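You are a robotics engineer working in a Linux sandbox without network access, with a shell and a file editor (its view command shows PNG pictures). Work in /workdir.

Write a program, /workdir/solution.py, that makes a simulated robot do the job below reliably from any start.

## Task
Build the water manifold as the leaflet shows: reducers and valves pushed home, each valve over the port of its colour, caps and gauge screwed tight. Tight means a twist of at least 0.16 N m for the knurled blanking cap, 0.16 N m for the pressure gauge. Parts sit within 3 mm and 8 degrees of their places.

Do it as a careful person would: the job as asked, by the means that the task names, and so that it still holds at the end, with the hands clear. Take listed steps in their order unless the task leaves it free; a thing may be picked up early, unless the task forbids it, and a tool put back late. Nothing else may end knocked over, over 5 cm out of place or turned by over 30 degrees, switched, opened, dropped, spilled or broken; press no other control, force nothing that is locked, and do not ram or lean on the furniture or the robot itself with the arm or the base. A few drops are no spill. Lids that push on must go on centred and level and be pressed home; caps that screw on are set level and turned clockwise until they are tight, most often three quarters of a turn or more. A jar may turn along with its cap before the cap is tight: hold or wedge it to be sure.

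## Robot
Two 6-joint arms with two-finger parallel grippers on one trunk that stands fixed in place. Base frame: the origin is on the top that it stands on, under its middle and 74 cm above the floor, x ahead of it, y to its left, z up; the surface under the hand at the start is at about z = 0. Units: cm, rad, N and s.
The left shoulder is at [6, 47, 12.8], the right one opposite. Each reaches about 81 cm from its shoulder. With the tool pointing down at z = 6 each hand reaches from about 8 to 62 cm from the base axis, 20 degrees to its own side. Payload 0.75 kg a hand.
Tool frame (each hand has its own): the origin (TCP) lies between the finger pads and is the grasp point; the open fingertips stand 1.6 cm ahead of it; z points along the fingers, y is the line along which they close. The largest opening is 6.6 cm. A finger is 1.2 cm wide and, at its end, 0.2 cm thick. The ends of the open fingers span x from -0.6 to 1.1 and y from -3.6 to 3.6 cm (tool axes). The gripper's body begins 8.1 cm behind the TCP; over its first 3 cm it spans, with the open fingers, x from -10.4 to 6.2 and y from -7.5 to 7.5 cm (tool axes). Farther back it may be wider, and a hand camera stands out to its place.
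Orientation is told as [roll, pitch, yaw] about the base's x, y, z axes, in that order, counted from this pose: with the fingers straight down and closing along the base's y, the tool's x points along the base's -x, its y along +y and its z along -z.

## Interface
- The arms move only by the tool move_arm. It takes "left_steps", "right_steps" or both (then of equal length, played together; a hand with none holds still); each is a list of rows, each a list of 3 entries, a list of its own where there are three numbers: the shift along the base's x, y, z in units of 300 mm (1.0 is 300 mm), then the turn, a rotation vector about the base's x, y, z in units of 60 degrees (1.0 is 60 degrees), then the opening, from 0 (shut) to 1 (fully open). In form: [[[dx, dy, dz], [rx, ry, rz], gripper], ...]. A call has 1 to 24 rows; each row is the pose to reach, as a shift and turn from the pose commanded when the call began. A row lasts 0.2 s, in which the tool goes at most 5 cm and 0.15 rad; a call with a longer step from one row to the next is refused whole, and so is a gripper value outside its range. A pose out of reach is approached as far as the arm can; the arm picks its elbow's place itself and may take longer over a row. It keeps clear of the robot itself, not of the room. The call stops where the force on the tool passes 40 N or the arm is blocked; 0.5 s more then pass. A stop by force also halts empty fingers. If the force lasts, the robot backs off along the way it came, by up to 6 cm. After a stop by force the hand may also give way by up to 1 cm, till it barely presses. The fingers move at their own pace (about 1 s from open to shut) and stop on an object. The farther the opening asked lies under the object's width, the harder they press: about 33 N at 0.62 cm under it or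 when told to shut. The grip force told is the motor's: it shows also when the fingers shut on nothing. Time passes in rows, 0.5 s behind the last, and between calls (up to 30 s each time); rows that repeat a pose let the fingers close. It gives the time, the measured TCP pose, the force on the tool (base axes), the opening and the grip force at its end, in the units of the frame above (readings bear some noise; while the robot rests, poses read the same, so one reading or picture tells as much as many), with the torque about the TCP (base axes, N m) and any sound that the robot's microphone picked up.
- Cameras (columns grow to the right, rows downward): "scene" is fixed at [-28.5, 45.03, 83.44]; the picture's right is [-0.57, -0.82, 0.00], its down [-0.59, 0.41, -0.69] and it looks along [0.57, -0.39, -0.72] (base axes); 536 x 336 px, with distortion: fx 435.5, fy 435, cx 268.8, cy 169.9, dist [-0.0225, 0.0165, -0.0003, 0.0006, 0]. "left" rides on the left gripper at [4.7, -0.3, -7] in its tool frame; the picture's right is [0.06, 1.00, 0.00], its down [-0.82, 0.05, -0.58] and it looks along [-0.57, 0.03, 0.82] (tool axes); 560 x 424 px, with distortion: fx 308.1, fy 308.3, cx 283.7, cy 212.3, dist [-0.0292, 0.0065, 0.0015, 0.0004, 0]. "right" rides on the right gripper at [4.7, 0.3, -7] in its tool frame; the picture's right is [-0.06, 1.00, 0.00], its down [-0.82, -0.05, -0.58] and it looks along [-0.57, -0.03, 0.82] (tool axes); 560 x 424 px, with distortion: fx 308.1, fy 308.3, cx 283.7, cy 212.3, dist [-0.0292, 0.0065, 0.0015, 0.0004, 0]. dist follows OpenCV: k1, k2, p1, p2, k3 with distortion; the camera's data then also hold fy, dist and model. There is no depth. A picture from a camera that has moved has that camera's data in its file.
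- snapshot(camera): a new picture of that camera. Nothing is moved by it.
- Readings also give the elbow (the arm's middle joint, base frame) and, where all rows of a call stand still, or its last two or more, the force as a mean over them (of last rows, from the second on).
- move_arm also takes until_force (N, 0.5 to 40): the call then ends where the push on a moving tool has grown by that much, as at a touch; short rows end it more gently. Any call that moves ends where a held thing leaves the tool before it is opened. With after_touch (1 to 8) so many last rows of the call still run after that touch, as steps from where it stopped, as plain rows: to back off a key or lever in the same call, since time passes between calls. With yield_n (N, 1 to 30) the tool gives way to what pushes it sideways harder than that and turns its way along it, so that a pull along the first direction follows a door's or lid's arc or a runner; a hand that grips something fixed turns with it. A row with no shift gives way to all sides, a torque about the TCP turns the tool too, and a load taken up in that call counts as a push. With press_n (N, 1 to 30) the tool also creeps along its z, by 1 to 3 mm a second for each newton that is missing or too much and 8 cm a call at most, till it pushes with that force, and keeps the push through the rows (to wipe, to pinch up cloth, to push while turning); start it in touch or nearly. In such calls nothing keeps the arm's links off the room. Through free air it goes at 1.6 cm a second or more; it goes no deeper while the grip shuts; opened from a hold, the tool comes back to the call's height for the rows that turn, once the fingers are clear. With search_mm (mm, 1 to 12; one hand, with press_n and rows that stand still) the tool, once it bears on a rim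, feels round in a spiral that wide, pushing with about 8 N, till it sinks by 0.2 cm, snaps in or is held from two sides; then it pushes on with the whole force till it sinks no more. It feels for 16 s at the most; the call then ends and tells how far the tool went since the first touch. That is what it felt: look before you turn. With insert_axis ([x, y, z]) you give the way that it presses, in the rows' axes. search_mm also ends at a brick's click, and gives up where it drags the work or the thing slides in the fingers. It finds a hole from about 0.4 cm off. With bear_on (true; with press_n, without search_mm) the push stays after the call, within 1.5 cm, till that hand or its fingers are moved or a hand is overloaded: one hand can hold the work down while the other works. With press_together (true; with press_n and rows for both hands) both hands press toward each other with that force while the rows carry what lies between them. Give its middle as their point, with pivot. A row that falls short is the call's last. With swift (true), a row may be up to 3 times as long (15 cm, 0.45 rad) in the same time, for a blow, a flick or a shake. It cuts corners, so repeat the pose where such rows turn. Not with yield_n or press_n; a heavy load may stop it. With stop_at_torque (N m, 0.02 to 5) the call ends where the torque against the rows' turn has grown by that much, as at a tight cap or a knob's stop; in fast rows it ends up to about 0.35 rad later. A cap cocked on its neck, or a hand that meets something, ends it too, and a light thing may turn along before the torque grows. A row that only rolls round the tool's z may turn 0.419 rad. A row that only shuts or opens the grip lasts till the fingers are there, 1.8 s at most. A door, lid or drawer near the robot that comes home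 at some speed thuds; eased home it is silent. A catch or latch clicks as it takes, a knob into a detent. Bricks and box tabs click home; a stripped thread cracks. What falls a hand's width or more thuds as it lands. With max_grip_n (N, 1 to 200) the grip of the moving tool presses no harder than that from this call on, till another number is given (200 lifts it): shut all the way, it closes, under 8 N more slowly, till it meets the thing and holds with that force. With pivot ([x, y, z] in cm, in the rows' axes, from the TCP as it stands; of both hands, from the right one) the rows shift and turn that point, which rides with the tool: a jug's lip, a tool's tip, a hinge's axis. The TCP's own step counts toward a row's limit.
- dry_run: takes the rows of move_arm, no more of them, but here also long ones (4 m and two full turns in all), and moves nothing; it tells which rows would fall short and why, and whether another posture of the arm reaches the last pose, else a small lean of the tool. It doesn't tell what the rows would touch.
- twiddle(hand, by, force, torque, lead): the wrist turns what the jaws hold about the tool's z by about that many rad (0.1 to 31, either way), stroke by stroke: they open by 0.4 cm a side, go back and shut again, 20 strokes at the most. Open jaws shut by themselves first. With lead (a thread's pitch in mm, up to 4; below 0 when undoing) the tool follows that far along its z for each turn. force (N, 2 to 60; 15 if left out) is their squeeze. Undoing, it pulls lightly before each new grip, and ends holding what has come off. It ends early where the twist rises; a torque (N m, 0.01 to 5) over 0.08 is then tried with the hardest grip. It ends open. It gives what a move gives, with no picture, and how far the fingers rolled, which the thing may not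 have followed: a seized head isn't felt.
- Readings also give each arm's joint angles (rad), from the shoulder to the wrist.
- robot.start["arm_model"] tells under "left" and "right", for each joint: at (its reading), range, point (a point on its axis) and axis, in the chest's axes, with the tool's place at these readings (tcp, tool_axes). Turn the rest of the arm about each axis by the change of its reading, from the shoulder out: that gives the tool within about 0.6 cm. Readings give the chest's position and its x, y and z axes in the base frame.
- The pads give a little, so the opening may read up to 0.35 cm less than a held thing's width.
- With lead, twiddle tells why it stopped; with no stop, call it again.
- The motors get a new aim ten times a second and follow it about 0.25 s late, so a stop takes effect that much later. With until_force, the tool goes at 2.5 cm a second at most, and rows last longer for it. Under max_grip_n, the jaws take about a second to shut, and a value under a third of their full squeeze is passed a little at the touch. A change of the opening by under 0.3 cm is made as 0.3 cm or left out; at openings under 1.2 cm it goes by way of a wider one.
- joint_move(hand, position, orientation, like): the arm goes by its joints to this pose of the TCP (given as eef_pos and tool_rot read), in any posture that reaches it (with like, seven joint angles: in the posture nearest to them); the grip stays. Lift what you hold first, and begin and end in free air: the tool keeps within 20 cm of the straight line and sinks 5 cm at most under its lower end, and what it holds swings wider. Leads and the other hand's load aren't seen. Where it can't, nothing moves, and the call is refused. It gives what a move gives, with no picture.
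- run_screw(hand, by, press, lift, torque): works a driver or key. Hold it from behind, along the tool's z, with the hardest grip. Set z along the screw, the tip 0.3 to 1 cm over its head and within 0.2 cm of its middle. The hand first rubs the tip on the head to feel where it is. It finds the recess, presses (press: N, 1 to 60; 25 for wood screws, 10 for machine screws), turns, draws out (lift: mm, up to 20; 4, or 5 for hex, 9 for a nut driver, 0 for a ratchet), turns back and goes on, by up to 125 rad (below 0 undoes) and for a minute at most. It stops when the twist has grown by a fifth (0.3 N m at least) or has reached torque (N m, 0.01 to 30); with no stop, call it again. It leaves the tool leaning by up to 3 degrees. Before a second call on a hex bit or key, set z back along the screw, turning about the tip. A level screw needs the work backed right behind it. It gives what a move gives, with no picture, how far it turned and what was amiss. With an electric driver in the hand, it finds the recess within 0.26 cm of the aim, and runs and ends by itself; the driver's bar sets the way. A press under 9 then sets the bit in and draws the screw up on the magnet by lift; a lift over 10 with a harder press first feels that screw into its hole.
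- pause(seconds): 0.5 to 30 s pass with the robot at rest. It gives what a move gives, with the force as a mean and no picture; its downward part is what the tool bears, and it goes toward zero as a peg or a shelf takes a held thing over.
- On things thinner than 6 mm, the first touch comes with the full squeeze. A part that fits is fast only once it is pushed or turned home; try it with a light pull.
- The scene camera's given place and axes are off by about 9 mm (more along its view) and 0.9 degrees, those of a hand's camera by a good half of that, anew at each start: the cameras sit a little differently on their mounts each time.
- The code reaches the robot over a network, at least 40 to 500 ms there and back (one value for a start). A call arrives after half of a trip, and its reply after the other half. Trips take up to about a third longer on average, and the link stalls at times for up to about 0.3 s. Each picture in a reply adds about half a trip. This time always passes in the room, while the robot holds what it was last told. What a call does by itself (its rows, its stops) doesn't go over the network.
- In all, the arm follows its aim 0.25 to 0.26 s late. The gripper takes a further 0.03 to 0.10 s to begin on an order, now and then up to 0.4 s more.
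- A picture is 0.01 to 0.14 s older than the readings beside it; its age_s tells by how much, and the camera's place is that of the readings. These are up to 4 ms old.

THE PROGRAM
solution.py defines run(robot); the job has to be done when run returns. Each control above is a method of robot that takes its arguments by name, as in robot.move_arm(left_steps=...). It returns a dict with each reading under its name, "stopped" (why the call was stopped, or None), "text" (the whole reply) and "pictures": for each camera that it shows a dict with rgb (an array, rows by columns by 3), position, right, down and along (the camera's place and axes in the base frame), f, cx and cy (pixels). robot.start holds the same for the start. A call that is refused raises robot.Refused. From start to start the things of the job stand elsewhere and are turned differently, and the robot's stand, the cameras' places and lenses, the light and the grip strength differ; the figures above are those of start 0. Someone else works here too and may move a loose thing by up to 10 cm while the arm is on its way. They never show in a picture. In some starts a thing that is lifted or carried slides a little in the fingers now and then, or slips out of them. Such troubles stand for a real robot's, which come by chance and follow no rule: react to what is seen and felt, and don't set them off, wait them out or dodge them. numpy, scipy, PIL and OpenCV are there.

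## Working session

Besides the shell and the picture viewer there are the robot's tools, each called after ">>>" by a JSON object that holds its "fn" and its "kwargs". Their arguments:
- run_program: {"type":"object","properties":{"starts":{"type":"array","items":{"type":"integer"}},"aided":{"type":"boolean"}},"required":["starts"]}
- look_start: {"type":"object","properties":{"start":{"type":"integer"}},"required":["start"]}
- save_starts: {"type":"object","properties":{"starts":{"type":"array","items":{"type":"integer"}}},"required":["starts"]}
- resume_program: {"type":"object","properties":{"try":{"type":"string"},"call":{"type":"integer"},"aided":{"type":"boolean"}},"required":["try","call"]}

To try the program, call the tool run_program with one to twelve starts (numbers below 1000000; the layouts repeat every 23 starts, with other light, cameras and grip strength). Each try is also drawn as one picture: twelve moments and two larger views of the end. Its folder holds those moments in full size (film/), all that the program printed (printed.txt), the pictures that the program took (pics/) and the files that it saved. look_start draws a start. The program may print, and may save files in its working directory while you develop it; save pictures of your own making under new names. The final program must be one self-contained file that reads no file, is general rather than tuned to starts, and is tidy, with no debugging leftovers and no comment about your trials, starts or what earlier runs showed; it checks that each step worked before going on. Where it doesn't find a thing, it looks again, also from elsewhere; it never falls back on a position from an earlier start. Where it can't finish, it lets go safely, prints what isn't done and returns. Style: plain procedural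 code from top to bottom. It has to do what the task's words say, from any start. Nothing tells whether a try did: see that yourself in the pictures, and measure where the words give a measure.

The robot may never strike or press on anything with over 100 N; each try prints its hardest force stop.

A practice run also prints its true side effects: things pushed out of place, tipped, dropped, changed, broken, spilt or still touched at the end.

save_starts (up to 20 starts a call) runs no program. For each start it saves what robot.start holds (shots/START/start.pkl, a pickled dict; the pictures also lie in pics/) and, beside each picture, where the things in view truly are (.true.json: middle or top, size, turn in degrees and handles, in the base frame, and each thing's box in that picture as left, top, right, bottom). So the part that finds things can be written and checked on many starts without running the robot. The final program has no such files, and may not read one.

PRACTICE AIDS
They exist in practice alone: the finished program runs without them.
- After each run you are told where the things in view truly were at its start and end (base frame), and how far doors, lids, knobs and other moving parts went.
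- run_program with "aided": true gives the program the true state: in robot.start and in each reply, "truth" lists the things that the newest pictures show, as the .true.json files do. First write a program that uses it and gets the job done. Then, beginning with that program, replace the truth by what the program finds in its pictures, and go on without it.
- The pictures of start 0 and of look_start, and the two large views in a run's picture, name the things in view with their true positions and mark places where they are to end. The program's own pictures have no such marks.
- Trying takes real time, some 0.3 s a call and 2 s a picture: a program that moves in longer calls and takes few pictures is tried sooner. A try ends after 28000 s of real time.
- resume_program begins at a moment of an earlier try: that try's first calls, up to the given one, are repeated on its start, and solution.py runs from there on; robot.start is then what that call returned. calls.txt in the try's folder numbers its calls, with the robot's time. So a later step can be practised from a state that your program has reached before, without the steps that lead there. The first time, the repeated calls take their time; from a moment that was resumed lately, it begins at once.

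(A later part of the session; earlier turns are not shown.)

>>> {"fn": "run_program", "kwargs": {"starts": [1,2,3,5,6,8,11,15,16,17,18,21], "aided": true}}

```text
start 1: the program ran to its end; ended at 110 s after 60 calls; force stops 0; side effects: none; picture: runs/022_start1/film.png
truly, at the start (base frame, cm): copper reducer middle [34.7, 35.2, 1.1], turned 30.0 degrees; blue valve middle [42.4, -7.9, 1.2], turned 63.0 degrees; knurled blanking cap middle [32.0, 43.4, 0.8], turned -110.0 degrees; green valve middle [44.0, -23.6, 1.2], turned 11.0 degrees; knurled blanking cap middle [32.7, 27.9, 0.8], turned -126.0 degrees; copper reducer middle [45.0, 15.0, 1.1], turned -148.0 degrees; yellow valve middle [20.4, -5.5, 1.3], turned -34.0 degrees; knurled blanking cap middle [41.5, 4.1, 0.8], turned 34.0 degrees; copper reducer middle [7.4, 31.3, 1.1], turned -163.0 degrees; red valve middle [42.2, -35.7, 1.2], turned -32.0 degrees; knurled blanking cap middle [18.8, -46.5, 0.8], turned 109.0 degrees; pressure gauge middle [35.1, 18.5, 1.6], turned 22.0 degrees; sink trap carton middle [68.0, -46.0, 5.0], turned -97.0 degrees
truly, at the end (base frame, cm): copper reducer middle [34.7, 35.2, 1.1], turned 30.0 degrees; blue valve middle [42.4, -7.9, 1.2], turned 63.0 degrees; knurled blanking cap middle [32.0, 43.4, 0.8], turned -110.0 degrees; green valve middle [44.0, -23.6, 1.2], turned 11.0 degrees; knurled blanking cap middle [32.7, 27.9, 0.8], turned -126.0 degrees; copper reducer middle [45.0, 15.0, 1.1], turned -148.0 degrees; yellow valve middle [20.4, -5.5, 1.3], turned -34.0 degrees; knurled blanking cap middle [41.5, 4.1, 0.8], turned 34.0 degrees; copper reducer middle [7.4, 31.3, 1.1], turned -163.0 degrees; red valve middle [42.2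, -35.7, 1.2], turned -32.0 degrees; knurled blanking cap middle [18.8, -46.5, 0.8], turned 109.0 degrees; pressure gauge middle [35.1, 18.5, 1.6], turned 22.0 degrees

start 2: the program crashed; ended at 0 s after 1 calls; force stops 0; side effects: none; picture: runs/022_start2/film.png
truly, at the start (base frame, cm): copper reducer middle [10.6, 14.4, 1.1], turned -109.0 degrees; blue valve middle [37.5, 1.8, 1.2], turned -166.0 degrees; knurled blanking cap middle [27.0, 38.8, 0.8], turned -135.0 degrees; copper reducer middle [20.5, 30.1, 1.1], turned 107.0 degrees; green valve middle [36.3, -27.9, 1.2], turned -149.0 degrees; knurled blanking cap middle [38.3, 19.5, 0.8], turned -105.0 degrees; copper reducer middle [38.7, 27.4, 1.1], turned 124.0 degrees; yellow valve middle [15.3, 3.0, 1.2], turned -126.0 degrees; knurled blanking cap middle [30.7, -42.1, 0.8], turned 65.0 degrees; copper reducer middle [45.8, 36.1, 1.1], turned -169.0 degrees; red valve middle [46.4, -15.9, 1.2], turned -77.0 degrees; knurled blanking cap middle [25.4, -30.0, 0.8], turned 51.0 degrees; pressure gauge middle [8.1, -11.4, 1.6], turned 74.0 degrees; sink trap carton middle [68.0, -46.0, 5.0], turned -97.0 degrees
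truly, at the end (base frame, cm): copper reducer middle [10.6, 14.4, 1.1], turned -109.0 degrees; blue valve middle [37.5, 1.8, 1.2], turned -166.0 degrees; knurled blanking cap middle [27.0, 38.8, 0.8], turned -135.0 degrees; copper reducer middle [20.5, 30.1, 1.1], turned 107.0 degrees; green valve middle [36.3, -27.9, 1.2], turned -149.0 degrees; knurled blanking cap middle [38.3, 19.5, 0.8], turned -105.0 degrees; copper reducer middle [38.7, 27.4, 1.1], turned 124.0 degrees; yellow valve middle [15.3, 3.0, 1.2], turned -126.0 degrees; knurled blanking cap middle [30.7, -42.1, 0.8], turned 65.0 degrees; copper reducer middle [45.8, 36.1, 1.1], turned -169.0 degrees; red valve middle [46.4, -15.9, 1.2], turned -77.0 degrees; knurled blanking cap middle [25.4, -30.0, 0.8], turned 51.0 degrees; pressure gauge middle [8.1, -11.4, 1.6], turned 74.0 degrees; sink trap carton middle [68.0, -46.0, 5.0], turned -97.0 degrees
Traceback (most recent call last):
  File "solution.py", line 230, in run
    for h in SIDE: goto(job,h,*vpose(h,VIEWS[0]))
                   ~~~~^^^^^^^^^^^^^^^^^^^^^^^^^^
  File "solution.py", line 184, in goto
    ok=follow(job,h,[q])
  File "solution.py", line 169, in follow
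    if send(job, hand, rows_through(job, hand, aims[first:first + 24]))["stopped"]:
       ~~~~^^^^^^^^^^^^^^^^^^^^^^^^^^^^^^^^^^^^^^^^^^^^^^^^^^^^^^^^^^^^
  File "solution.py", line 115, in send
    job["reply"] = job["robot"].move_arm(**{hand + "_steps": rows}, **options)
                   ~~~~~~~~~~~~~~~~~~~~~^^^^^^^^^^^^^^^^^^^^^^^^^^^^^^^^^^^^^^
Refused: 1.0015151515151517 is not a number from 0 to 1

start 3: the program ran to its end; ended at 133 s after 66 calls; force stops 0; side effects: none; picture: runs/022_start3/film.png
truly, at the start (base frame, cm): copper reducer middle [16.2, -7.2, 1.1], turned -150.0 degrees; blue valve middle [48.4, -2.3, 1.2], turned 117.0 degrees; knurled blanking cap middle [44.1, 4.8, 0.8], turned -142.0 degrees; copper reducer middle [31.3, 23.0, 1.1], turned -25.0 degrees; green valve middle [20.7, 3.1, 1.3], turned -11.0 degrees; knurled blanking cap middle [32.5, 32.5, 0.8], turned 168.0 degrees; copper reducer middle [39.3, -4.6, 1.1], turned 134.0 degrees; yellow valve middle [48.3, -39.6, 1.2], turned 51.0 degrees; knurled blanking cap middle [21.5, -31.6, 0.8], turned -22.0 degrees; copper reducer middle [34.6, 13.4, 1.1], turned 99.0 degrees; red valve middle [6.1, -27.3, 1.2], turned 98.0 degrees; knurled blanking cap middle [30.6, -34.0, 0.8], turned 140.0 degrees; pressure gauge middle [58.4, -28.7, 1.6], turned -62.0 degrees; leaflet middle [65.7, 0.0, 13.3], turned -93.0 degrees
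truly, at the end (base frame, cm): copper reducer middle [16.2, -7.2, 1.1], turned -150.0 degrees; blue valve middle [48.4, -2.3, 1.2], turned 117.0 degrees; knurled blanking cap middle [44.1, 4.8, 0.8], turned -142.0 degrees; copper reducer middle [31.3, 23.0, 1.1], turned -25.0 degrees; green valve middle [20.7, 3.1, 1.3], turned -11.0 degrees; knurled blanking cap middle [32.5, 32.5, 0.8], turned 168.0 degrees; copper reducer middle [39.3, -4.6, 1.1], turned 134.0 degrees; yellow valve middle [48.3, -39.6, 1.2], turned 51.0 degrees; knurled blanking cap middle [21.5, -31.6, 0.8], turned -22.0 degrees; copper reducer middle [34.6, 13.4, 1.1], turned 99.0 degrees; red valve middle [6.1, -27.3, 1.2], turned 98.0 degrees; knurled blanking cap middle [30.6, -34.0, 0.8], turned 140.0 degrees; pressure gauge middle [58.4, -28.7, 1.6], turned -62.0 degrees

start 5: the program ran to its end; ended at 114 s after 63 calls; force stops 0; side effects: none; picture: runs/022_start5/film.png
truly, at the start (base frame, cm): copper reducer middle [34.1, 43.2, 1.1], turned -24.0 degrees; blue valve middle [46.7, -9.4, 1.2], turned -71.0 degrees; knurled blanking cap middle [35.0, 35.3, 0.8], turned -81.0 degrees; copper reducer middle [5.3, 20.8, 1.1], turned 38.0 degrees; green valve middle [17.5, -28.5, 1.2], turned -24.0 degrees; knurled blanking cap middle [38.7, 26.2, 0.8], turned 135.0 degrees; copper reducer middle [55.9, 37.9, 1.1], turned 120.0 degrees; yellow valve middle [33.0, -20.0, 1.2], turned -104.0 degrees; knurled blanking cap middle [40.2, -30.0, 0.8], turned 74.0 degrees; copper reducer middle [47.4, 3.8, 1.1], turned -145.0 degrees; red valve middle [12.7, 1.3, 1.2], turned -96.0 degrees; knurled blanking cap middle [38.1, 11.8, 0.8], turned 1.0 degrees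; pressure gauge middle [11.0, -12.8, 1.6], turned 151.0 degrees; sink trap carton middle [68.0, -36.0, 5.0], turned -97.0 degrees
truly, at the end (base frame, cm): copper reducer middle [34.1, 43.2, 1.1], turned -24.0 degrees; blue valve middle [46.7, -9.4, 1.2], turned -71.0 degrees; knurled blanking cap middle [35.0, 35.3, 0.8], turned -81.0 degrees; copper reducer middle [5.3, 20.8, 1.1], turned 38.0 degrees; green valve middle [17.5, -28.5, 1.2], turned -24.0 degrees; knurled blanking cap middle [38.7, 26.2, 0.8], turned 135.0 degrees; copper reducer middle [55.9, 37.9, 1.1], turned 120.0 degrees; yellow valve middle [33.0, -20.0, 1.2], turned -104.0 degrees; knurled blanking cap middle [40.2, -30.0, 0.8], turned 74.0 degrees; copper reducer middle [47.4, 3.8, 1.1], turned -145.0 degrees; red valve middle [12.7, 1.3, 1.2], turned -96.0 degrees; knurled blanking cap middle [38.1, 11.8, 0.8], turned 1.0 degrees; pressure gauge middle [11.0, -12.8, 1.6], turned 151.0 degrees

start 6: the program crashed; ended at 0 s after 1 calls; force stops 0; side effects: none; picture: runs/022_start6/film.png
truly, at the start (base frame, cm): copper reducer middle [27.6, 27.8, 1.1], turned -102.0 degrees; knurled blanking cap middle [23.0, 35.1, 0.8], turned 102.0 degrees; copper reducer middle [18.6, 14.9, 1.1], turned 126.0 degrees; green valve middle [43.7, 2.9, 1.2], turned 40.0 degrees; knurled blanking cap middle [43.6, 23.5, 0.8], turned -36.0 degrees; copper reducer middle [17.4, 8.4, 1.1], turned -167.0 degrees; yellow valve middle [35.6, -27.5, 1.2], turned -137.0 degrees; knurled blanking cap middle [34.9, -2.7, 0.8], turned 178.0 degrees; copper reducer middle [45.8, 18.8, 1.1], turned 0.0 degrees; red valve middle [12.9, -30.1, 1.2], turned -69.0 degrees; knurled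 blanking cap middle [57.5, -30.9, 0.8], turned 62.0 degrees; pressure gauge middle [39.2, 12.4, 1.6], turned 52.0 degrees; sink trap carton middle [68.0, -46.0, 5.0], turned -97.0 degrees; leaflet middle [61.2, 12.7, 13.3], turned -90.0 degrees
truly, at the end (base frame, cm): copper reducer middle [27.6, 27.8, 1.1], turned -102.0 degrees; knurled blanking cap middle [23.0, 35.1, 0.8], turned 102.0 degrees; copper reducer middle [18.6, 14.9, 1.1], turned 126.0 degrees; green valve middle [43.7, 2.9, 1.2], turned 40.0 degrees; knurled blanking cap middle [43.6, 23.5, 0.8], turned -36.0 degrees; copper reducer middle [17.4, 8.4, 1.1], turned -167.0 degrees; yellow valve middle [35.6, -27.5, 1.2], turned -137.0 degrees; knurled blanking cap middle [34.9, -2.7, 0.8], turned 178.0 degrees; copper reducer middle [45.8, 18.8, 1.1], turned 0.0 degrees; red valve middle [12.9, -30.1, 1.2], turned -69.0 degrees; knurled blanking cap middle [57.5, -30.9, 0.8], turned 62.0 degrees; pressure gauge middle [39.2, 12.4, 1.6], turned 52.0 degrees; sink trap carton middle [68.0, -46.0, 5.0], turned -97.0 degrees; leaflet middle [61.2, 12.7, 13.3], turned -90.0 degrees
Traceback (most recent call last):
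  File "solution.py", line 230, in run
    for h in SIDE: goto(job,h,*vpose(h,VIEWS[0]))
                   ~~~~^^^^^^^^^^^^^^^^^^^^^^^^^^
  File "solution.py", line 184, in goto
    ok=follow(job,h,[q])
  File "solution.py", line 169, in follow
    if send(job, hand, rows_through(job, hand, aims[first:first + 24]))["stopped"]:
       ~~~~^^^^^^^^^^^^^^^^^^^^^^^^^^^^^^^^^^^^^^^^^^^^^^^^^^^^^^^^^^^^
  File "solution.py", line 115, in send
    job["reply"] = job["robot"].move_arm(**{hand + "_steps": rows}, **options)
                   ~~~~~~~~~~~~~~~~~~~~~^^^^^^^^^^^^^^^^^^^^^^^^^^^^^^^^^^^^^^
Refused: 1.0015151515151517 is not a number from 0 to 1

start 8: the program crashed; ended at 0 s after 1 calls; force stops 0; side effects: none; picture: runs/022_start8/film.png
truly, at the start (base frame, cm): copper reducer middle [6.6, 11.4, 1.1], turned -144.0 degrees; blue valve middle [40.4, 1.2, 1.2], turned -68.0 degrees; knurled blanking cap middle [35.6, 41.6, 0.8], turned -159.0 degrees; copper reducer middle [42.4, 39.4, 1.1], turned -51.0 degrees; green valve middle [11.3, -6.8, 1.2], turned -119.0 degrees; knurled blanking cap middle [30.1, 35.5, 0.8], turned -22.0 degrees; copper reducer middle [39.1, 48.2, 1.1], turned -8.0 degrees; yellow valve middle [38.4, -11.3, 1.2], turned 101.0 degrees; knurled blanking cap middle [20.6, -15.7, 0.8], turned -116.0 degrees; copper reducer middle [39.2, 19.7, 1.1], turned -27.0 degrees; red valve middle [17.9, 4.3, 1.2], turned 42.0 degrees; knurled blanking cap middle [21.9, -35.6, 0.8], turned 90.0 degrees; pressure gauge middle [46.9, -7.3, 1.6], turned -55.0 degrees; sink trap carton middle [68.0, -36.0, 5.0], turned -97.0 degrees
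truly, at the end (base frame, cm): copper reducer middle [6.6, 11.4, 1.1], turned -144.0 degrees; blue valve middle [40.4, 1.2, 1.2], turned -68.0 degrees; knurled blanking cap middle [35.6, 41.6, 0.8], turned -159.0 degrees; copper reducer middle [42.4, 39.4, 1.1], turned -51.0 degrees; green valve middle [11.3, -6.8, 1.2], turned -119.0 degrees; knurled blanking cap middle [30.1, 35.5, 0.8], turned -22.0 degrees; copper reducer middle [39.1, 48.2, 1.1], turned -8.0 degrees; yellow valve middle [38.4, -11.3, 1.2], turned 101.0 degrees; knurled blanking cap middle [20.6, -15.7, 0.8], turned -116.0 degrees; copper reducer middle [39.2, 19.7, 1.1], turned -27.0 degrees; red valve middle [17.9, 4.3, 1.2], turned 42.0 degrees; knurled blanking cap middle [21.9, -35.6, 0.8], turned 90.0 degrees; pressure gauge middle [46.9, -7.3, 1.6], turned -55.0 degrees; sink trap carton middle [68.0, -36.0, 5.0], turned -97.0 degrees
Traceback (most recent call last):
  File "solution.py", line 230, in run
    for h in SIDE: goto(job,h,*vpose(h,VIEWS[0]))
                   ~~~~^^^^^^^^^^^^^^^^^^^^^^^^^^
  File "solution.py", line 184, in goto
    ok=follow(job,h,[q])
  File "solution.py", line 169, in follow
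    if send(job, hand, rows_through(job, hand, aims[first:first + 24]))["stopped"]:
       ~~~~^^^^^^^^^^^^^^^^^^^^^^^^^^^^^^^^^^^^^^^^^^^^^^^^^^^^^^^^^^^^
  File "solution.py", line 115, in send
    job["reply"] = job["robot"].move_arm(**{hand + "_steps": rows}, **options)
                   ~~~~~~~~~~~~~~~~~~~~~^^^^^^^^^^^^^^^^^^^^^^^^^^^^^^^^^^^^^^
Refused: 1.0015151515151517 is not a number from 0 to 1

start 11: the program ran to its end; ended at 124 s after 63 calls; force stops 0; side effects: none; picture: runs/022_start11/film.png
truly, at the start (base frame, cm): copper reducer middle [35.4, -4.2, 1.1], turned 135.0 degrees; blue valve middle [31.3, -24.2, 1.2], turned -140.0 degrees; knurled blanking cap middle [21.6, 22.7, 0.8], turned 161.0 degrees; copper reducer middle [3.0, 13.1, 1.1], turned 127.0 degrees; green valve middle [7.7, -10.7, 1.2], turned 165.0 degrees; knurled blanking cap middle [10.7, 6.3, 0.8], turned 122.0 degrees; copper reducer middle [35.1, 20.1, 1.1], turned 74.0 degrees; yellow valve middle [38.5, -44.4, 1.2], turned 42.0 degrees; knurled blanking cap middle [28.7, -36.3, 0.8], turned -26.0 degrees; copper reducer middle [29.0, 23.4, 1.1], turned 111.0 degrees; red valve middle [3.6, -22.3, 1.2], turned -57.0 degrees; pressure gauge middle [11.0, -1.8, 1.6], turned 64.0 degrees; leaflet middle [55.8, -14.4, 13.3], turned -84.0 degrees
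truly, at the end (base frame, cm): copper reducer middle [35.4, -4.2, 1.1], turned 135.0 degrees; blue valve middle [31.3, -24.2, 1.2], turned -140.0 degrees; knurled blanking cap middle [21.6, 22.7, 0.8], turned 161.0 degrees; copper reducer middle [3.0, 13.1, 1.1], turned 127.0 degrees; green valve middle [7.7, -10.7, 1.2], turned 165.0 degrees; knurled blanking cap middle [10.7, 6.3, 0.8], turned 122.0 degrees; copper reducer middle [35.1, 20.1, 1.1], turned 74.0 degrees; yellow valve middle [38.5, -44.4, 1.2], turned 42.0 degrees; knurled blanking cap middle [28.7, -36.3, 0.8], turned -26.0 degrees; copper reducer middle [29.0, 23.4, 1.1], turned 111.0 degrees; red valve middle [3.6, -22.3, 1.2], turned -57.0 degrees; knurled blanking cap middle [20.8, -31.5, 0.8], turned -70.0 degrees; pressure gauge middle [11.0, -1.8, 1.6], turned 64.0 degrees; leaflet middle [55.8, -14.4, 13.3], turned -84.0 degrees

start 15: the program ran to its end; ended at 109 s after 62 calls; force stops 0; side effects: none; picture: runs/022_start15/film.png
truly, at the start (base frame, cm): copper reducer middle [9.0, 24.9, 1.1], turned 15.0 degrees; blue valve middle [14.9, -17.6, 1.2], turned -73.0 degrees; knurled blanking cap middle [29.5, 26.3, 0.8], turned 121.0 degrees; copper reducer middle [12.9, 33.8, 1.1], turned 14.0 degrees; green valve middle [5.8, -24.3, 1.2], turned -32.0 degrees; knurled blanking cap middle [22.2, 37.0, 0.8], turned 34.0 degrees; copper reducer middle [27.6, 3.1, 1.1], turned 126.0 degrees; yellow valve middle [36.4, 7.7, 1.2], turned 42.0 degrees; knurled blanking cap middle [38.2, -1.2, 0.8], turned -12.0 degrees; copper reducer middle [6.4, 12.8, 1.1], turned -132.0 degrees; red valve middle [26.0, -15.6, 1.2], turned -179.0 degrees; knurled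 blanking cap middle [28.8, -4.7, 0.8], turned -141.0 degrees; pressure gauge middle [36.1, 25.8, 1.6], turned 97.0 degrees; sink trap carton middle [58.0, -36.0, 5.0], turned -97.0 degrees
truly, at the end (base frame, cm): copper reducer middle [9.0, 24.9, 1.1], turned 15.0 degrees; blue valve middle [14.9, -17.6, 1.2], turned -73.0 degrees; knurled blanking cap middle [29.5, 26.3, 0.8], turned 121.0 degrees; copper reducer middle [12.9, 33.8, 1.1], turned 14.0 degrees; green valve middle [5.8, -24.3, 1.2], turned -32.0 degrees; knurled blanking cap middle [22.2, 37.0, 0.8], turned 34.0 degrees; copper reducer middle [27.6, 3.1, 1.1], turned 126.0 degrees; yellow valve middle [36.4, 7.7, 1.2], turned 42.0 degrees; knurled blanking cap middle [38.2, -1.2, 0.8], turned -12.0 degrees; copper reducer middle [6.4, 12.8, 1.1], turned -132.0 degrees; red valve middle [26.0, -15.6, 1.2], turned -179.0 degrees; knurled blanking cap middle [28.8, -4.7, 0.8], turned -141.0 degrees; pressure gauge middle [36.1, 25.8, 1.6], turned 97.0 degrees; sink trap carton middle [58.0, -36.0, 5.0], turned -97.0 degrees

start 16: the program crashed; ended at 0 s after 1 calls; force stops 0; side effects: none; picture: runs/022_start16/film.png
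truly, at the start (base frame, cm): copper reducer middle [21.7, 26.9, 1.1], turned 60.0 degrees; blue valve middle [37.3, -7.6, 1.2], turned 41.0 degrees; knurled blanking cap middle [34.7, 30.1, 0.8], turned 2.0 degrees; copper reducer middle [33.8, 44.2, 1.1], turned -7.0 degrees; green valve middle [43.1, -22.0, 1.2], turned 158.0 degrees; knurled blanking cap middle [36.5, 18.6, 0.8], turned -83.0 degrees; copper reducer middle [14.3, 6.4, 1.1], turned -110.0 degrees; yellow valve middle [22.8, -25.5, 1.2], turned 24.0 degrees; knurled blanking cap middle [17.3, -32.8, 0.8], turned -104.0 degrees; copper reducer middle [28.6, 38.0, 1.1], turned -160.0 degrees; red valve middle [-2.0, -11.8, 1.2], turned -20.0 degrees; knurled blanking cap middle [12.4, -9.7, 0.8], turned 85.0 degrees; pressure gauge middle [36.0, 0.2, 1.6], turned -100.0 degrees; sink trap carton middle [63.0, -41.0, 5.0], turned -97.0 degrees
truly, at the end (base frame, cm): copper reducer middle [21.7, 26.9, 1.1], turned 60.0 degrees; blue valve middle [37.3, -7.6, 1.2], turned 41.0 degrees; knurled blanking cap middle [34.7, 30.1, 0.8], turned 2.0 degrees; copper reducer middle [33.8, 44.2, 1.1], turned -7.0 degrees; green valve middle [43.1, -22.0, 1.2], turned 158.0 degrees; knurled blanking cap middle [36.5, 18.6, 0.8], turned -83.0 degrees; copper reducer middle [14.3, 6.4, 1.1], turned -110.0 degrees; yellow valve middle [22.8, -25.5, 1.2], turned 24.0 degrees; knurled blanking cap middle [17.3, -32.8, 0.8], turned -104.0 degrees; copper reducer middle [28.6, 38.0, 1.1], turned -160.0 degrees; red valve middle [-2.0, -11.8, 1.2], turned -20.0 degrees; knurled blanking cap middle [12.4, -9.7, 0.8], turned 85.0 degrees; pressure gauge middle [36.0, 0.2, 1.6], turned -100.0 degrees; sink trap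 carton middle [63.0, -41.0, 5.0], turned -97.0 degrees
Traceback (most recent call last):
  File "solution.py", line 230, in run
    for h in SIDE: goto(job,h,*vpose(h,VIEWS[0]))
                   ~~~~^^^^^^^^^^^^^^^^^^^^^^^^^^
  File "solution.py", line 184, in goto
    ok=follow(job,h,[q])
  File "solution.py", line 169, in follow
    if send(job, hand, rows_through(job, hand, aims[first:first + 24]))["stopped"]:
       ~~~~^^^^^^^^^^^^^^^^^^^^^^^^^^^^^^^^^^^^^^^^^^^^^^^^^^^^^^^^^^^^
  File "solution.py", line 115, in send
    job["reply"] = job["robot"].move_arm(**{hand + "_steps": rows}, **options)
                   ~~~~~~~~~~~~~~~~~~~~~^^^^^^^^^^^^^^^^^^^^^^^^^^^^^^^^^^^^^^
Refused: 1.0015151515151517 is not a number from 0 to 1

start 17: the program crashed; ended at 0 s after 1 calls; force stops 0; side effects: none; picture: runs/022_start17/film.png
truly, at the start (base frame, cm): copper reducer middle [27.8, 35.1, 1.1], turned 9.0 degrees; blue valve middle [9.2, -14.5, 1.2], turned -95.0 degrees; knurled blanking cap middle [16.5, 35.1, 0.8], turned -140.0 degrees; copper reducer middle [41.5, 41.1, 1.1], turned 146.0 degrees; green valve middle [33.2, -16.4, 1.2], turned 92.0 degrees; knurled blanking cap middle [42.7, 18.2, 0.8], turned -126.0 degrees; copper reducer middle [22.3, 42.3, 1.1], turned -160.0 degrees; yellow valve middle [15.8, 0.4, 1.3], turned 12.0 degrees; knurled blanking cap middle [33.2, 1.9, 0.8], turned 165.0 degrees; copper reducer middle [40.3, 12.8, 1.1], turned 175.0 degrees; red valve middle [9.2, -32.0, 1.2], turned 176.0 degrees; knurled blanking cap middle [40.5, -9.9, 0.8], turned -141.0 degrees; pressure gauge middle [30.0, -5.5, 1.6], turned 89.0 degrees; sink trap carton middle [63.0, -41.0, 5.0], turned -97.0 degrees
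truly, at the end (base frame, cm): copper reducer middle [27.8, 35.1, 1.1], turned 9.0 degrees; blue valve middle [9.2, -14.5, 1.2], turned -95.0 degrees; knurled blanking cap middle [16.5, 35.1, 0.8], turned -140.0 degrees; copper reducer middle [41.5, 41.1, 1.1], turned 146.0 degrees; green valve middle [33.2, -16.4, 1.2], turned 92.0 degrees; knurled blanking cap middle [42.7, 18.2, 0.8], turned -126.0 degrees; copper reducer middle [22.3, 42.3, 1.1], turned -160.0 degrees; yellow valve middle [15.8, 0.4, 1.3], turned 12.0 degrees; knurled blanking cap middle [33.2, 1.9, 0.8], turned 165.0 degrees; copper reducer middle [40.3, 12.8, 1.1], turned 175.0 degrees; red valve middle [9.2, -32.0, 1.2], turned 176.0 degrees; knurled blanking cap middle [40.5, -9.9, 0.8], turned -141.0 degrees; pressure gauge middle [30.0, -5.5, 1.6], turned 89.0 degrees; sink trap carton middle [63.0, -41.0, 5.0], turned -97.0 degrees
Traceback (most recent call last):
  File "solution.py", line 230, in run
    for h in SIDE: goto(job,h,*vpose(h,VIEWS[0]))
                   ~~~~^^^^^^^^^^^^^^^^^^^^^^^^^^
  File "solution.py", line 184, in goto
    ok=follow(job,h,[q])
  File "solution.py", line 169, in follow
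    if send(job, hand, rows_through(job, hand, aims[first:first + 24]))["stopped"]:
       ~~~~^^^^^^^^^^^^^^^^^^^^^^^^^^^^^^^^^^^^^^^^^^^^^^^^^^^^^^^^^^^^
  File "solution.py", line 115, in send
    job["reply"] = job["robot"].move_arm(**{hand + "_steps": rows}, **options)
                   ~~~~~~~~~~~~~~~~~~~~~^^^^^^^^^^^^^^^^^^^^^^^^^^^^^^^^^^^^^^
Refused: 1.0015151515151517 is not a number from 0 to 1

start 18: the program ran to its end; ended at 153 s after 66 calls; force stops 0; side effects: none; picture: runs/022_start18/film.png
truly, at the start (base frame, cm): copper reducer middle [39.1, 18.4, 1.1], turned -10.0 degrees; blue valve middle [11.2, -17.6, 1.2], turned -171.0 degrees; knurled blanking cap middle [38.9, 30.2, 0.8], turned -73.0 degrees; copper reducer middle [40.6, 10.9, 1.1], turned -61.0 degrees; green valve middle [11.0, -8.0, 1.2], turned 178.0 degrees; knurled blanking cap middle [18.7, 6.9, 0.8], turned -138.0 degrees; copper reducer middle [12.6, 23.6, 1.1], turned 151.0 degrees; yellow valve middle [44.9, -17.8, 1.2], turned 58.0 degrees; knurled blanking cap middle [32.1, -21.4, 0.8], turned 133.0 degrees; copper reducer middle [38.0, 23.5, 1.1], turned 124.0 degrees; red valve middle [21.1, -28.6, 1.2], turned -65.0 degrees; knurled blanking cap middle [20.1, -4.1, 0.8], turned -39.0 degrees; pressure gauge middle [41.9, -33.6, 1.6], turned 50.0 degrees; leaflet middle [59.2, 14.4, 13.3], turned -100.0 degrees
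truly, at the end (base frame, cm): copper reducer middle [39.1, 18.4, 1.1], turned -10.0 degrees; blue valve middle [11.2, -17.6, 1.2], turned -171.0 degrees; knurled blanking cap middle [38.9, 30.2, 0.8], turned -73.0 degrees; copper reducer middle [40.6, 10.9, 1.1], turned -61.0 degrees; green valve middle [11.0, -8.0, 1.2], turned 178.0 degrees; knurled blanking cap middle [18.7, 6.9, 0.8], turned -138.0 degrees; copper reducer middle [12.6, 23.6, 1.1], turned 151.0 degrees; yellow valve middle [44.9, -17.8, 1.2], turned 58.0 degrees; knurled blanking cap middle [32.1, -21.4, 0.8], turned 133.0 degrees; copper reducer middle [38.0, 23.5, 1.1], turned 124.0 degrees; red valve middle [21.1, -28.6, 1.2], turned -65.0 degrees; knurled blanking cap middle [20.1, -4.1, 0.8], turned -39.0 degrees; pressure gauge middle [41.9, -33.6, 1.6], turned 50.0 degrees; leaflet middle [59.2, 14.4, 13.3], turned -100.0 degrees

start 21: the program ran to its end; ended at 97 s after 60 calls; force stops 0; side effects: none; picture: runs/022_start21/film.png
truly, at the start (base frame, cm): copper reducer middle [51.9, 14.4, 1.1], turned -37.0 degrees; blue valve middle [39.6, 5.0, 1.2], turned -115.0 degrees; knurled blanking cap middle [38.8, 17.4, 0.8], turned 27.0 degrees; copper reducer middle [49.8, 24.8, 1.1], turned 49.0 degrees; green valve middle [41.2, -5.2, 1.2], turned -67.0 degrees; knurled blanking cap middle [41.1, 34.0, 0.8], turned -38.0 degrees; copper reducer middle [29.1, 26.8, 1.1], turned 132.0 degrees; yellow valve middle [41.6, -27.8, 1.2], turned -104.0 degrees; knurled blanking cap middle [15.9, -32.8, 0.8], turned -36.0 degrees; copper reducer middle [40.3, 39.3, 1.1], turned 168.0 degrees; red valve middle [49.2, -29.9, 1.2], turned -9.0 degrees;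 knurled blanking cap middle [18.5, -17.6, 0.8], turned -75.0 degrees; pressure gauge middle [8.8, -16.4, 1.6], turned -80.0 degrees; sink trap carton middle [68.0, -46.0, 5.0], turned -97.0 degrees; leaflet middle [64.2, -12.0, 13.3], turned -90.0 degrees
truly, at the end (base frame, cm): copper reducer middle [51.9, 14.4, 1.1], turned -37.0 degrees; blue valve middle [39.6, 5.0, 1.2], turned -115.0 degrees; knurled blanking cap middle [38.8, 17.4, 0.8], turned 27.0 degrees; copper reducer middle [49.8, 24.8, 1.1], turned 49.0 degrees; green valve middle [41.2, -5.2, 1.2], turned -67.0 degrees; knurled blanking cap middle [41.1, 34.0, 0.8], turned -38.0 degrees; copper reducer middle [29.1, 26.8, 1.1], turned 132.0 degrees; yellow valve middle [41.6, -27.8, 1.2], turned -104.0 degrees; knurled blanking cap middle [15.9, -32.8, 0.8], turned -36.0 degrees; copper reducer middle [40.3, 39.3, 1.1], turned 168.0 degrees; red valve middle [49.2, -29.9, 1.2], turned -9.0 degrees; knurled blanking cap middle [18.5, -17.6, 0.8], turned -75.0 degrees; pressure gauge middle [8.8, -16.4, 1.6], turned -80.0 degrees
```

```bash
cd /workdir; for d in runs/022_*; do echo $d $(cat $d/out.txt | cut -c1-100); done
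```

```text
runs/022_start1 survey done 54.0 105.95647025108337 done 109.8 201.5846209526062
runs/022_start11 survey done 60.1 116.87971019744873 done 124.3 224.88809204101562
runs/022_start15 survey done 53.2 101.07725667953491 done 108.6 193.2912049293518
runs/022_start16
runs/022_start17
runs/022_start18 survey done 68.6 118.16190457344055 done 152.7 238.46613764762878
runs/022_start2
runs/022_start21 survey done 51.5 98.52221894264221 done 97.1 177.86099672317505
runs/022_start3 survey done 56.0 107.50230765342712 done 132.7 228.24783205986023
runs/022_start5 survey done 52.6 98.6788079738617 done 113.7 195.34325289726257
runs/022_start6
runs/022_start8
```

```bash
cd /workdir && ls && ls tmp src && cat src/10_arm.py
```

```text
pics
runs
shots
solution.py
src
start0
tmp
src:
10_arm.py

tmp:
a.png
b.png
ba.py
ba2.py
ba3.py
dev.py
flip.py
fr.py
fr2.py
fr3.py
g.py
ho.py
kin.py
lay.py
lay2.py
lib0.py
meas.py
meas2.py
plot.py
sheet.py
t.py
tab.py
v1.txt
v2.txt
views.py
import cv2
import numpy as np
from scipy.optimize import least_squares
from scipy.spatial.transform import Rotation

# ---------------------------------------------------------------- kinematics

SIDE = {"left": 1, "right": -1}
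OTHER = {"left": "right", "right": "left"}
UP = np.array([0.0, 0.0, 1.0])
TOOL_DOWN = np.diag([-1.0, 1.0, -1.0])
FLANGE = np.array([[0.0, 0.0, 1.0], [0.0, 1.0, 0.0], [-1.0, 0.0, 0.0]])
UPPER_ARM, ELBOW_OFFSET, FOREARM, HAND = 30.0, 5.955, 30.0, 19.98
JOINT_LOW = np.array([-2.9, -1.6, 0.42, -2.0, 0.25, -2.95])
JOINT_HIGH = np.array([2.9, 1.15, 2.9, 2.0, 2.13, 2.95])
FULL_OPENING = 6.6
FRICTION = np.array([0.3, 2.2, 1.4, 0.11, 0.27, 0.04])  # N m a joint
IDLE_TORQUE = np.array([0.0, 0.6, 0.15, 0.0, 0.0, 0.0])
SOFTNESS = np.radians([0.3, 0.32, 0.27, 1.5, 0.5, 3.0])  # rad per N m
SAG = np.radians([0.0, 0.0, 0.0, 0.0, 1.2, 0.0])


def turn(vector):
    return cv2.Rodrigues(np.asarray(vector, float))[0]


def turn_x(angle):
    return turn([angle, 0, 0])


def turn_y(angle):
    return turn([0, angle, 0])


def turn_z(angle):
    return turn([0, 0, angle])


def turn_vector(rot):
    return cv2.Rodrigues(np.ascontiguousarray(rot))[0].ravel()


def unit(vector):
    vector = np.asarray(vector, float)
    return vector / (np.linalg.norm(vector, axis=-1, keepdims=True) + 1e-12)


def shoulder(hand):
    return np.array([6.0, 47.0 * SIDE[hand], 12.8])


def links(hand, q):
    """Elbow, wrist, TCP, tool axes and joint axes at the six joint angles."""
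    sign = -SIDE[hand]
    upper = turn_z(sign * q[0]) @ turn_y(q[1])
    elbow = shoulder(hand) + upper @ [ELBOW_OFFSET, 0, UPPER_ARM]
    fore = upper @ turn_y(q[2] - np.pi / 2)
    wrist = elbow + FOREARM * fore[:, 0]
    bent = fore @ turn_x(sign * q[3]) @ turn_y(q[4])
    rot = bent @ turn_x(sign * q[5]) @ FLANGE
    axes = np.array([sign * UP, upper[:, 1], upper[:, 1], sign * fore[:, 0], bent[:, 1], sign * bent[:, 0]])
    return elbow, wrist, wrist + HAND * rot[:, 2], rot, axes


def forward(hand, q):
    return links(hand, q)[2:4]


def inverse(hand, pos, rot):
    """Joint angles (elbow up, wrist bent down) for a pose; the arm stretches toward one that is too far."""
    sign = -SIDE[hand]
    wrist = pos - HAND * rot[:, 2] - shoulder(hand)
    upper, skew = np.hypot(ELBOW_OFFSET, UPPER_ARM), np.arctan2(ELBOW_OFFSET, UPPER_ARM)
    bend = np.arccos(np.clip((wrist @ wrist - upper**2 - FOREARM**2) / (2 * upper * FOREARM), -1, 1))
    waist = np.arctan2(wrist[1], wrist[0])
    lift = np.arctan2(np.hypot(wrist[0], wrist[1]), wrist[2]) - skew
    lift -= np.arctan2(FOREARM * np.sin(bend), upper + FOREARM * np.cos(bend))
    m = (turn_z(waist) @ turn_y(lift + bend + skew - np.pi / 2)).T @ rot @ FLANGE.T
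    return np.array([sign * waist, lift, bend + skew, sign * np.arctan2(m[1, 0], -m[2, 0]),
                     np.arccos(np.clip(m[0, 0], -1, 1)), sign * np.arctan2(m[0, 1], m[0, 2])])


def read_pose(reply, hand):
    rot = Rotation.from_euler("xyz", reply[hand + "_tool_rot"]).as_matrix() @ TOOL_DOWN
    return np.array(reply[hand + "_eef_pos"], float), rot


def joints(job, hand):
    """True joint angles: the readings plus the calibrated offsets."""
    return np.delete(job["reply"][hand + "_joint angles"], 2) + job[hand]["offset"]


def tool_pose(job, hand):
    return forward(hand, joints(job, hand))


def joints_for(hand, pos, rot):
    """Joint angles for a pose, or None where the arm can't take it with room to spare."""
    q = inverse(hand, np.asarray(pos, float), rot)
    return q if np.all(q > JOINT_LOW) and np.all(q < JOINT_HIGH) else None


def joint_lag(job, hand):
    """How far each joint stands off its motor's aim, reckoned from the force and torque readings."""
    elbow, wrist, _, _, axes = links(hand, joints(job, hand))
    force, moment = job["reply"][hand + "_contact_force"], job["reply"][hand + "_moment"]
    levers = (wrist - [shoulder(hand), shoulder(hand), elbow]) / 100
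    return SOFTNESS * (np.r_[np.cross(axes[:3], levers) @ force, axes[3:] @ moment] - IDLE_TORQUE)


# ---------------------------------------------------------------- moving


def send(job, hand, rows, **options):
    job["reply"] = job["robot"].move_arm(**{hand + "_steps": rows}, **options)
    return job["reply"]


def row(job, hand, shift=(0, 0, 0), spin=(0, 0, 0)):
    return [[float(v) / 30 for v in shift], [float(v) / (np.pi / 3) for v in spin], job[hand]["grip"]]


def rows_through(job, hand, aims):
    """Rows that take the motors' aim through these true joint angles."""
    offset = job[hand]["offset"] + SAG
    pos0, rot0 = forward(hand, joints(job, hand) - offset - joint_lag(job, hand))
    poses = [forward(hand, q - offset) for q in aims]
    return [row(job, hand, pos - pos0, turn_vector(rot @ rot0.T)) for pos, rot in poses]


def steps_between(hand, start, goal, stride=3.5):
    """Joint angles from start to goal, each a permitted row after the one before."""
    fine = np.linspace(start, goal, 9)
    poses = [forward(hand, q) for q in fine]
    longest = max(max(np.linalg.norm(b[0] - a[0]) / stride, np.linalg.norm(turn_vector(b[1] @ a[1].T)) / 0.11)
                  for a, b in zip(poses, poses[1:]))
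    return list(np.linspace(start, goal, int(8 * longest) + 2)[1:])


def nudge(job, hand, goal, **options):
    """A short move in which each joint that has to turn is aimed past its friction."""
    start, lag = joints(job, hand), joint_lag(job, hand)
    way = np.sign(goal - start)
    slack = np.maximum(FRICTION * SOFTNESS + way * lag, 0) * np.clip(abs(goal - start) / np.radians(0.12), 0, 1)
    aims = [q - lag + way * slack for q in steps_between(hand, start, goal, 1.0)[-22:] + [goal]]
    return send(job, hand, rows_through(job, hand, aims), **options)


def settle(job, hand, pos, rot, tolerance=0.1, tries=6):
    """Bring the tool to a pose nearby, to within the tolerance (cm)."""
    goal = inverse(hand, pos, rot)
    for _ in range(tries):
        at, axes = tool_pose(job, hand)
        if np.linalg.norm(at - pos) < tolerance and np.linalg.norm(turn_vector(axes @ rot.T)) < 0.1 * tolerance:
            return True
        if nudge(job, hand, goal)["stopped"]:
            return False
    return np.linalg.norm(tool_pose(job, hand)[0] - pos) < 3 * tolerance


def follow(job, hand, waypoints, stride=3.5):
    """Go through joint-space waypoints; False where the arm was stopped."""
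    aims, last = [], joints(job, hand)
    for q in waypoints:
        aims += steps_between(hand, last, q, stride)
        last = q
    aims.append(last)
    for first in range(0, len(aims), 24):
        if send(job, hand, rows_through(job, hand, aims[first:first + 24]))["stopped"]:
            return False
    return True
```

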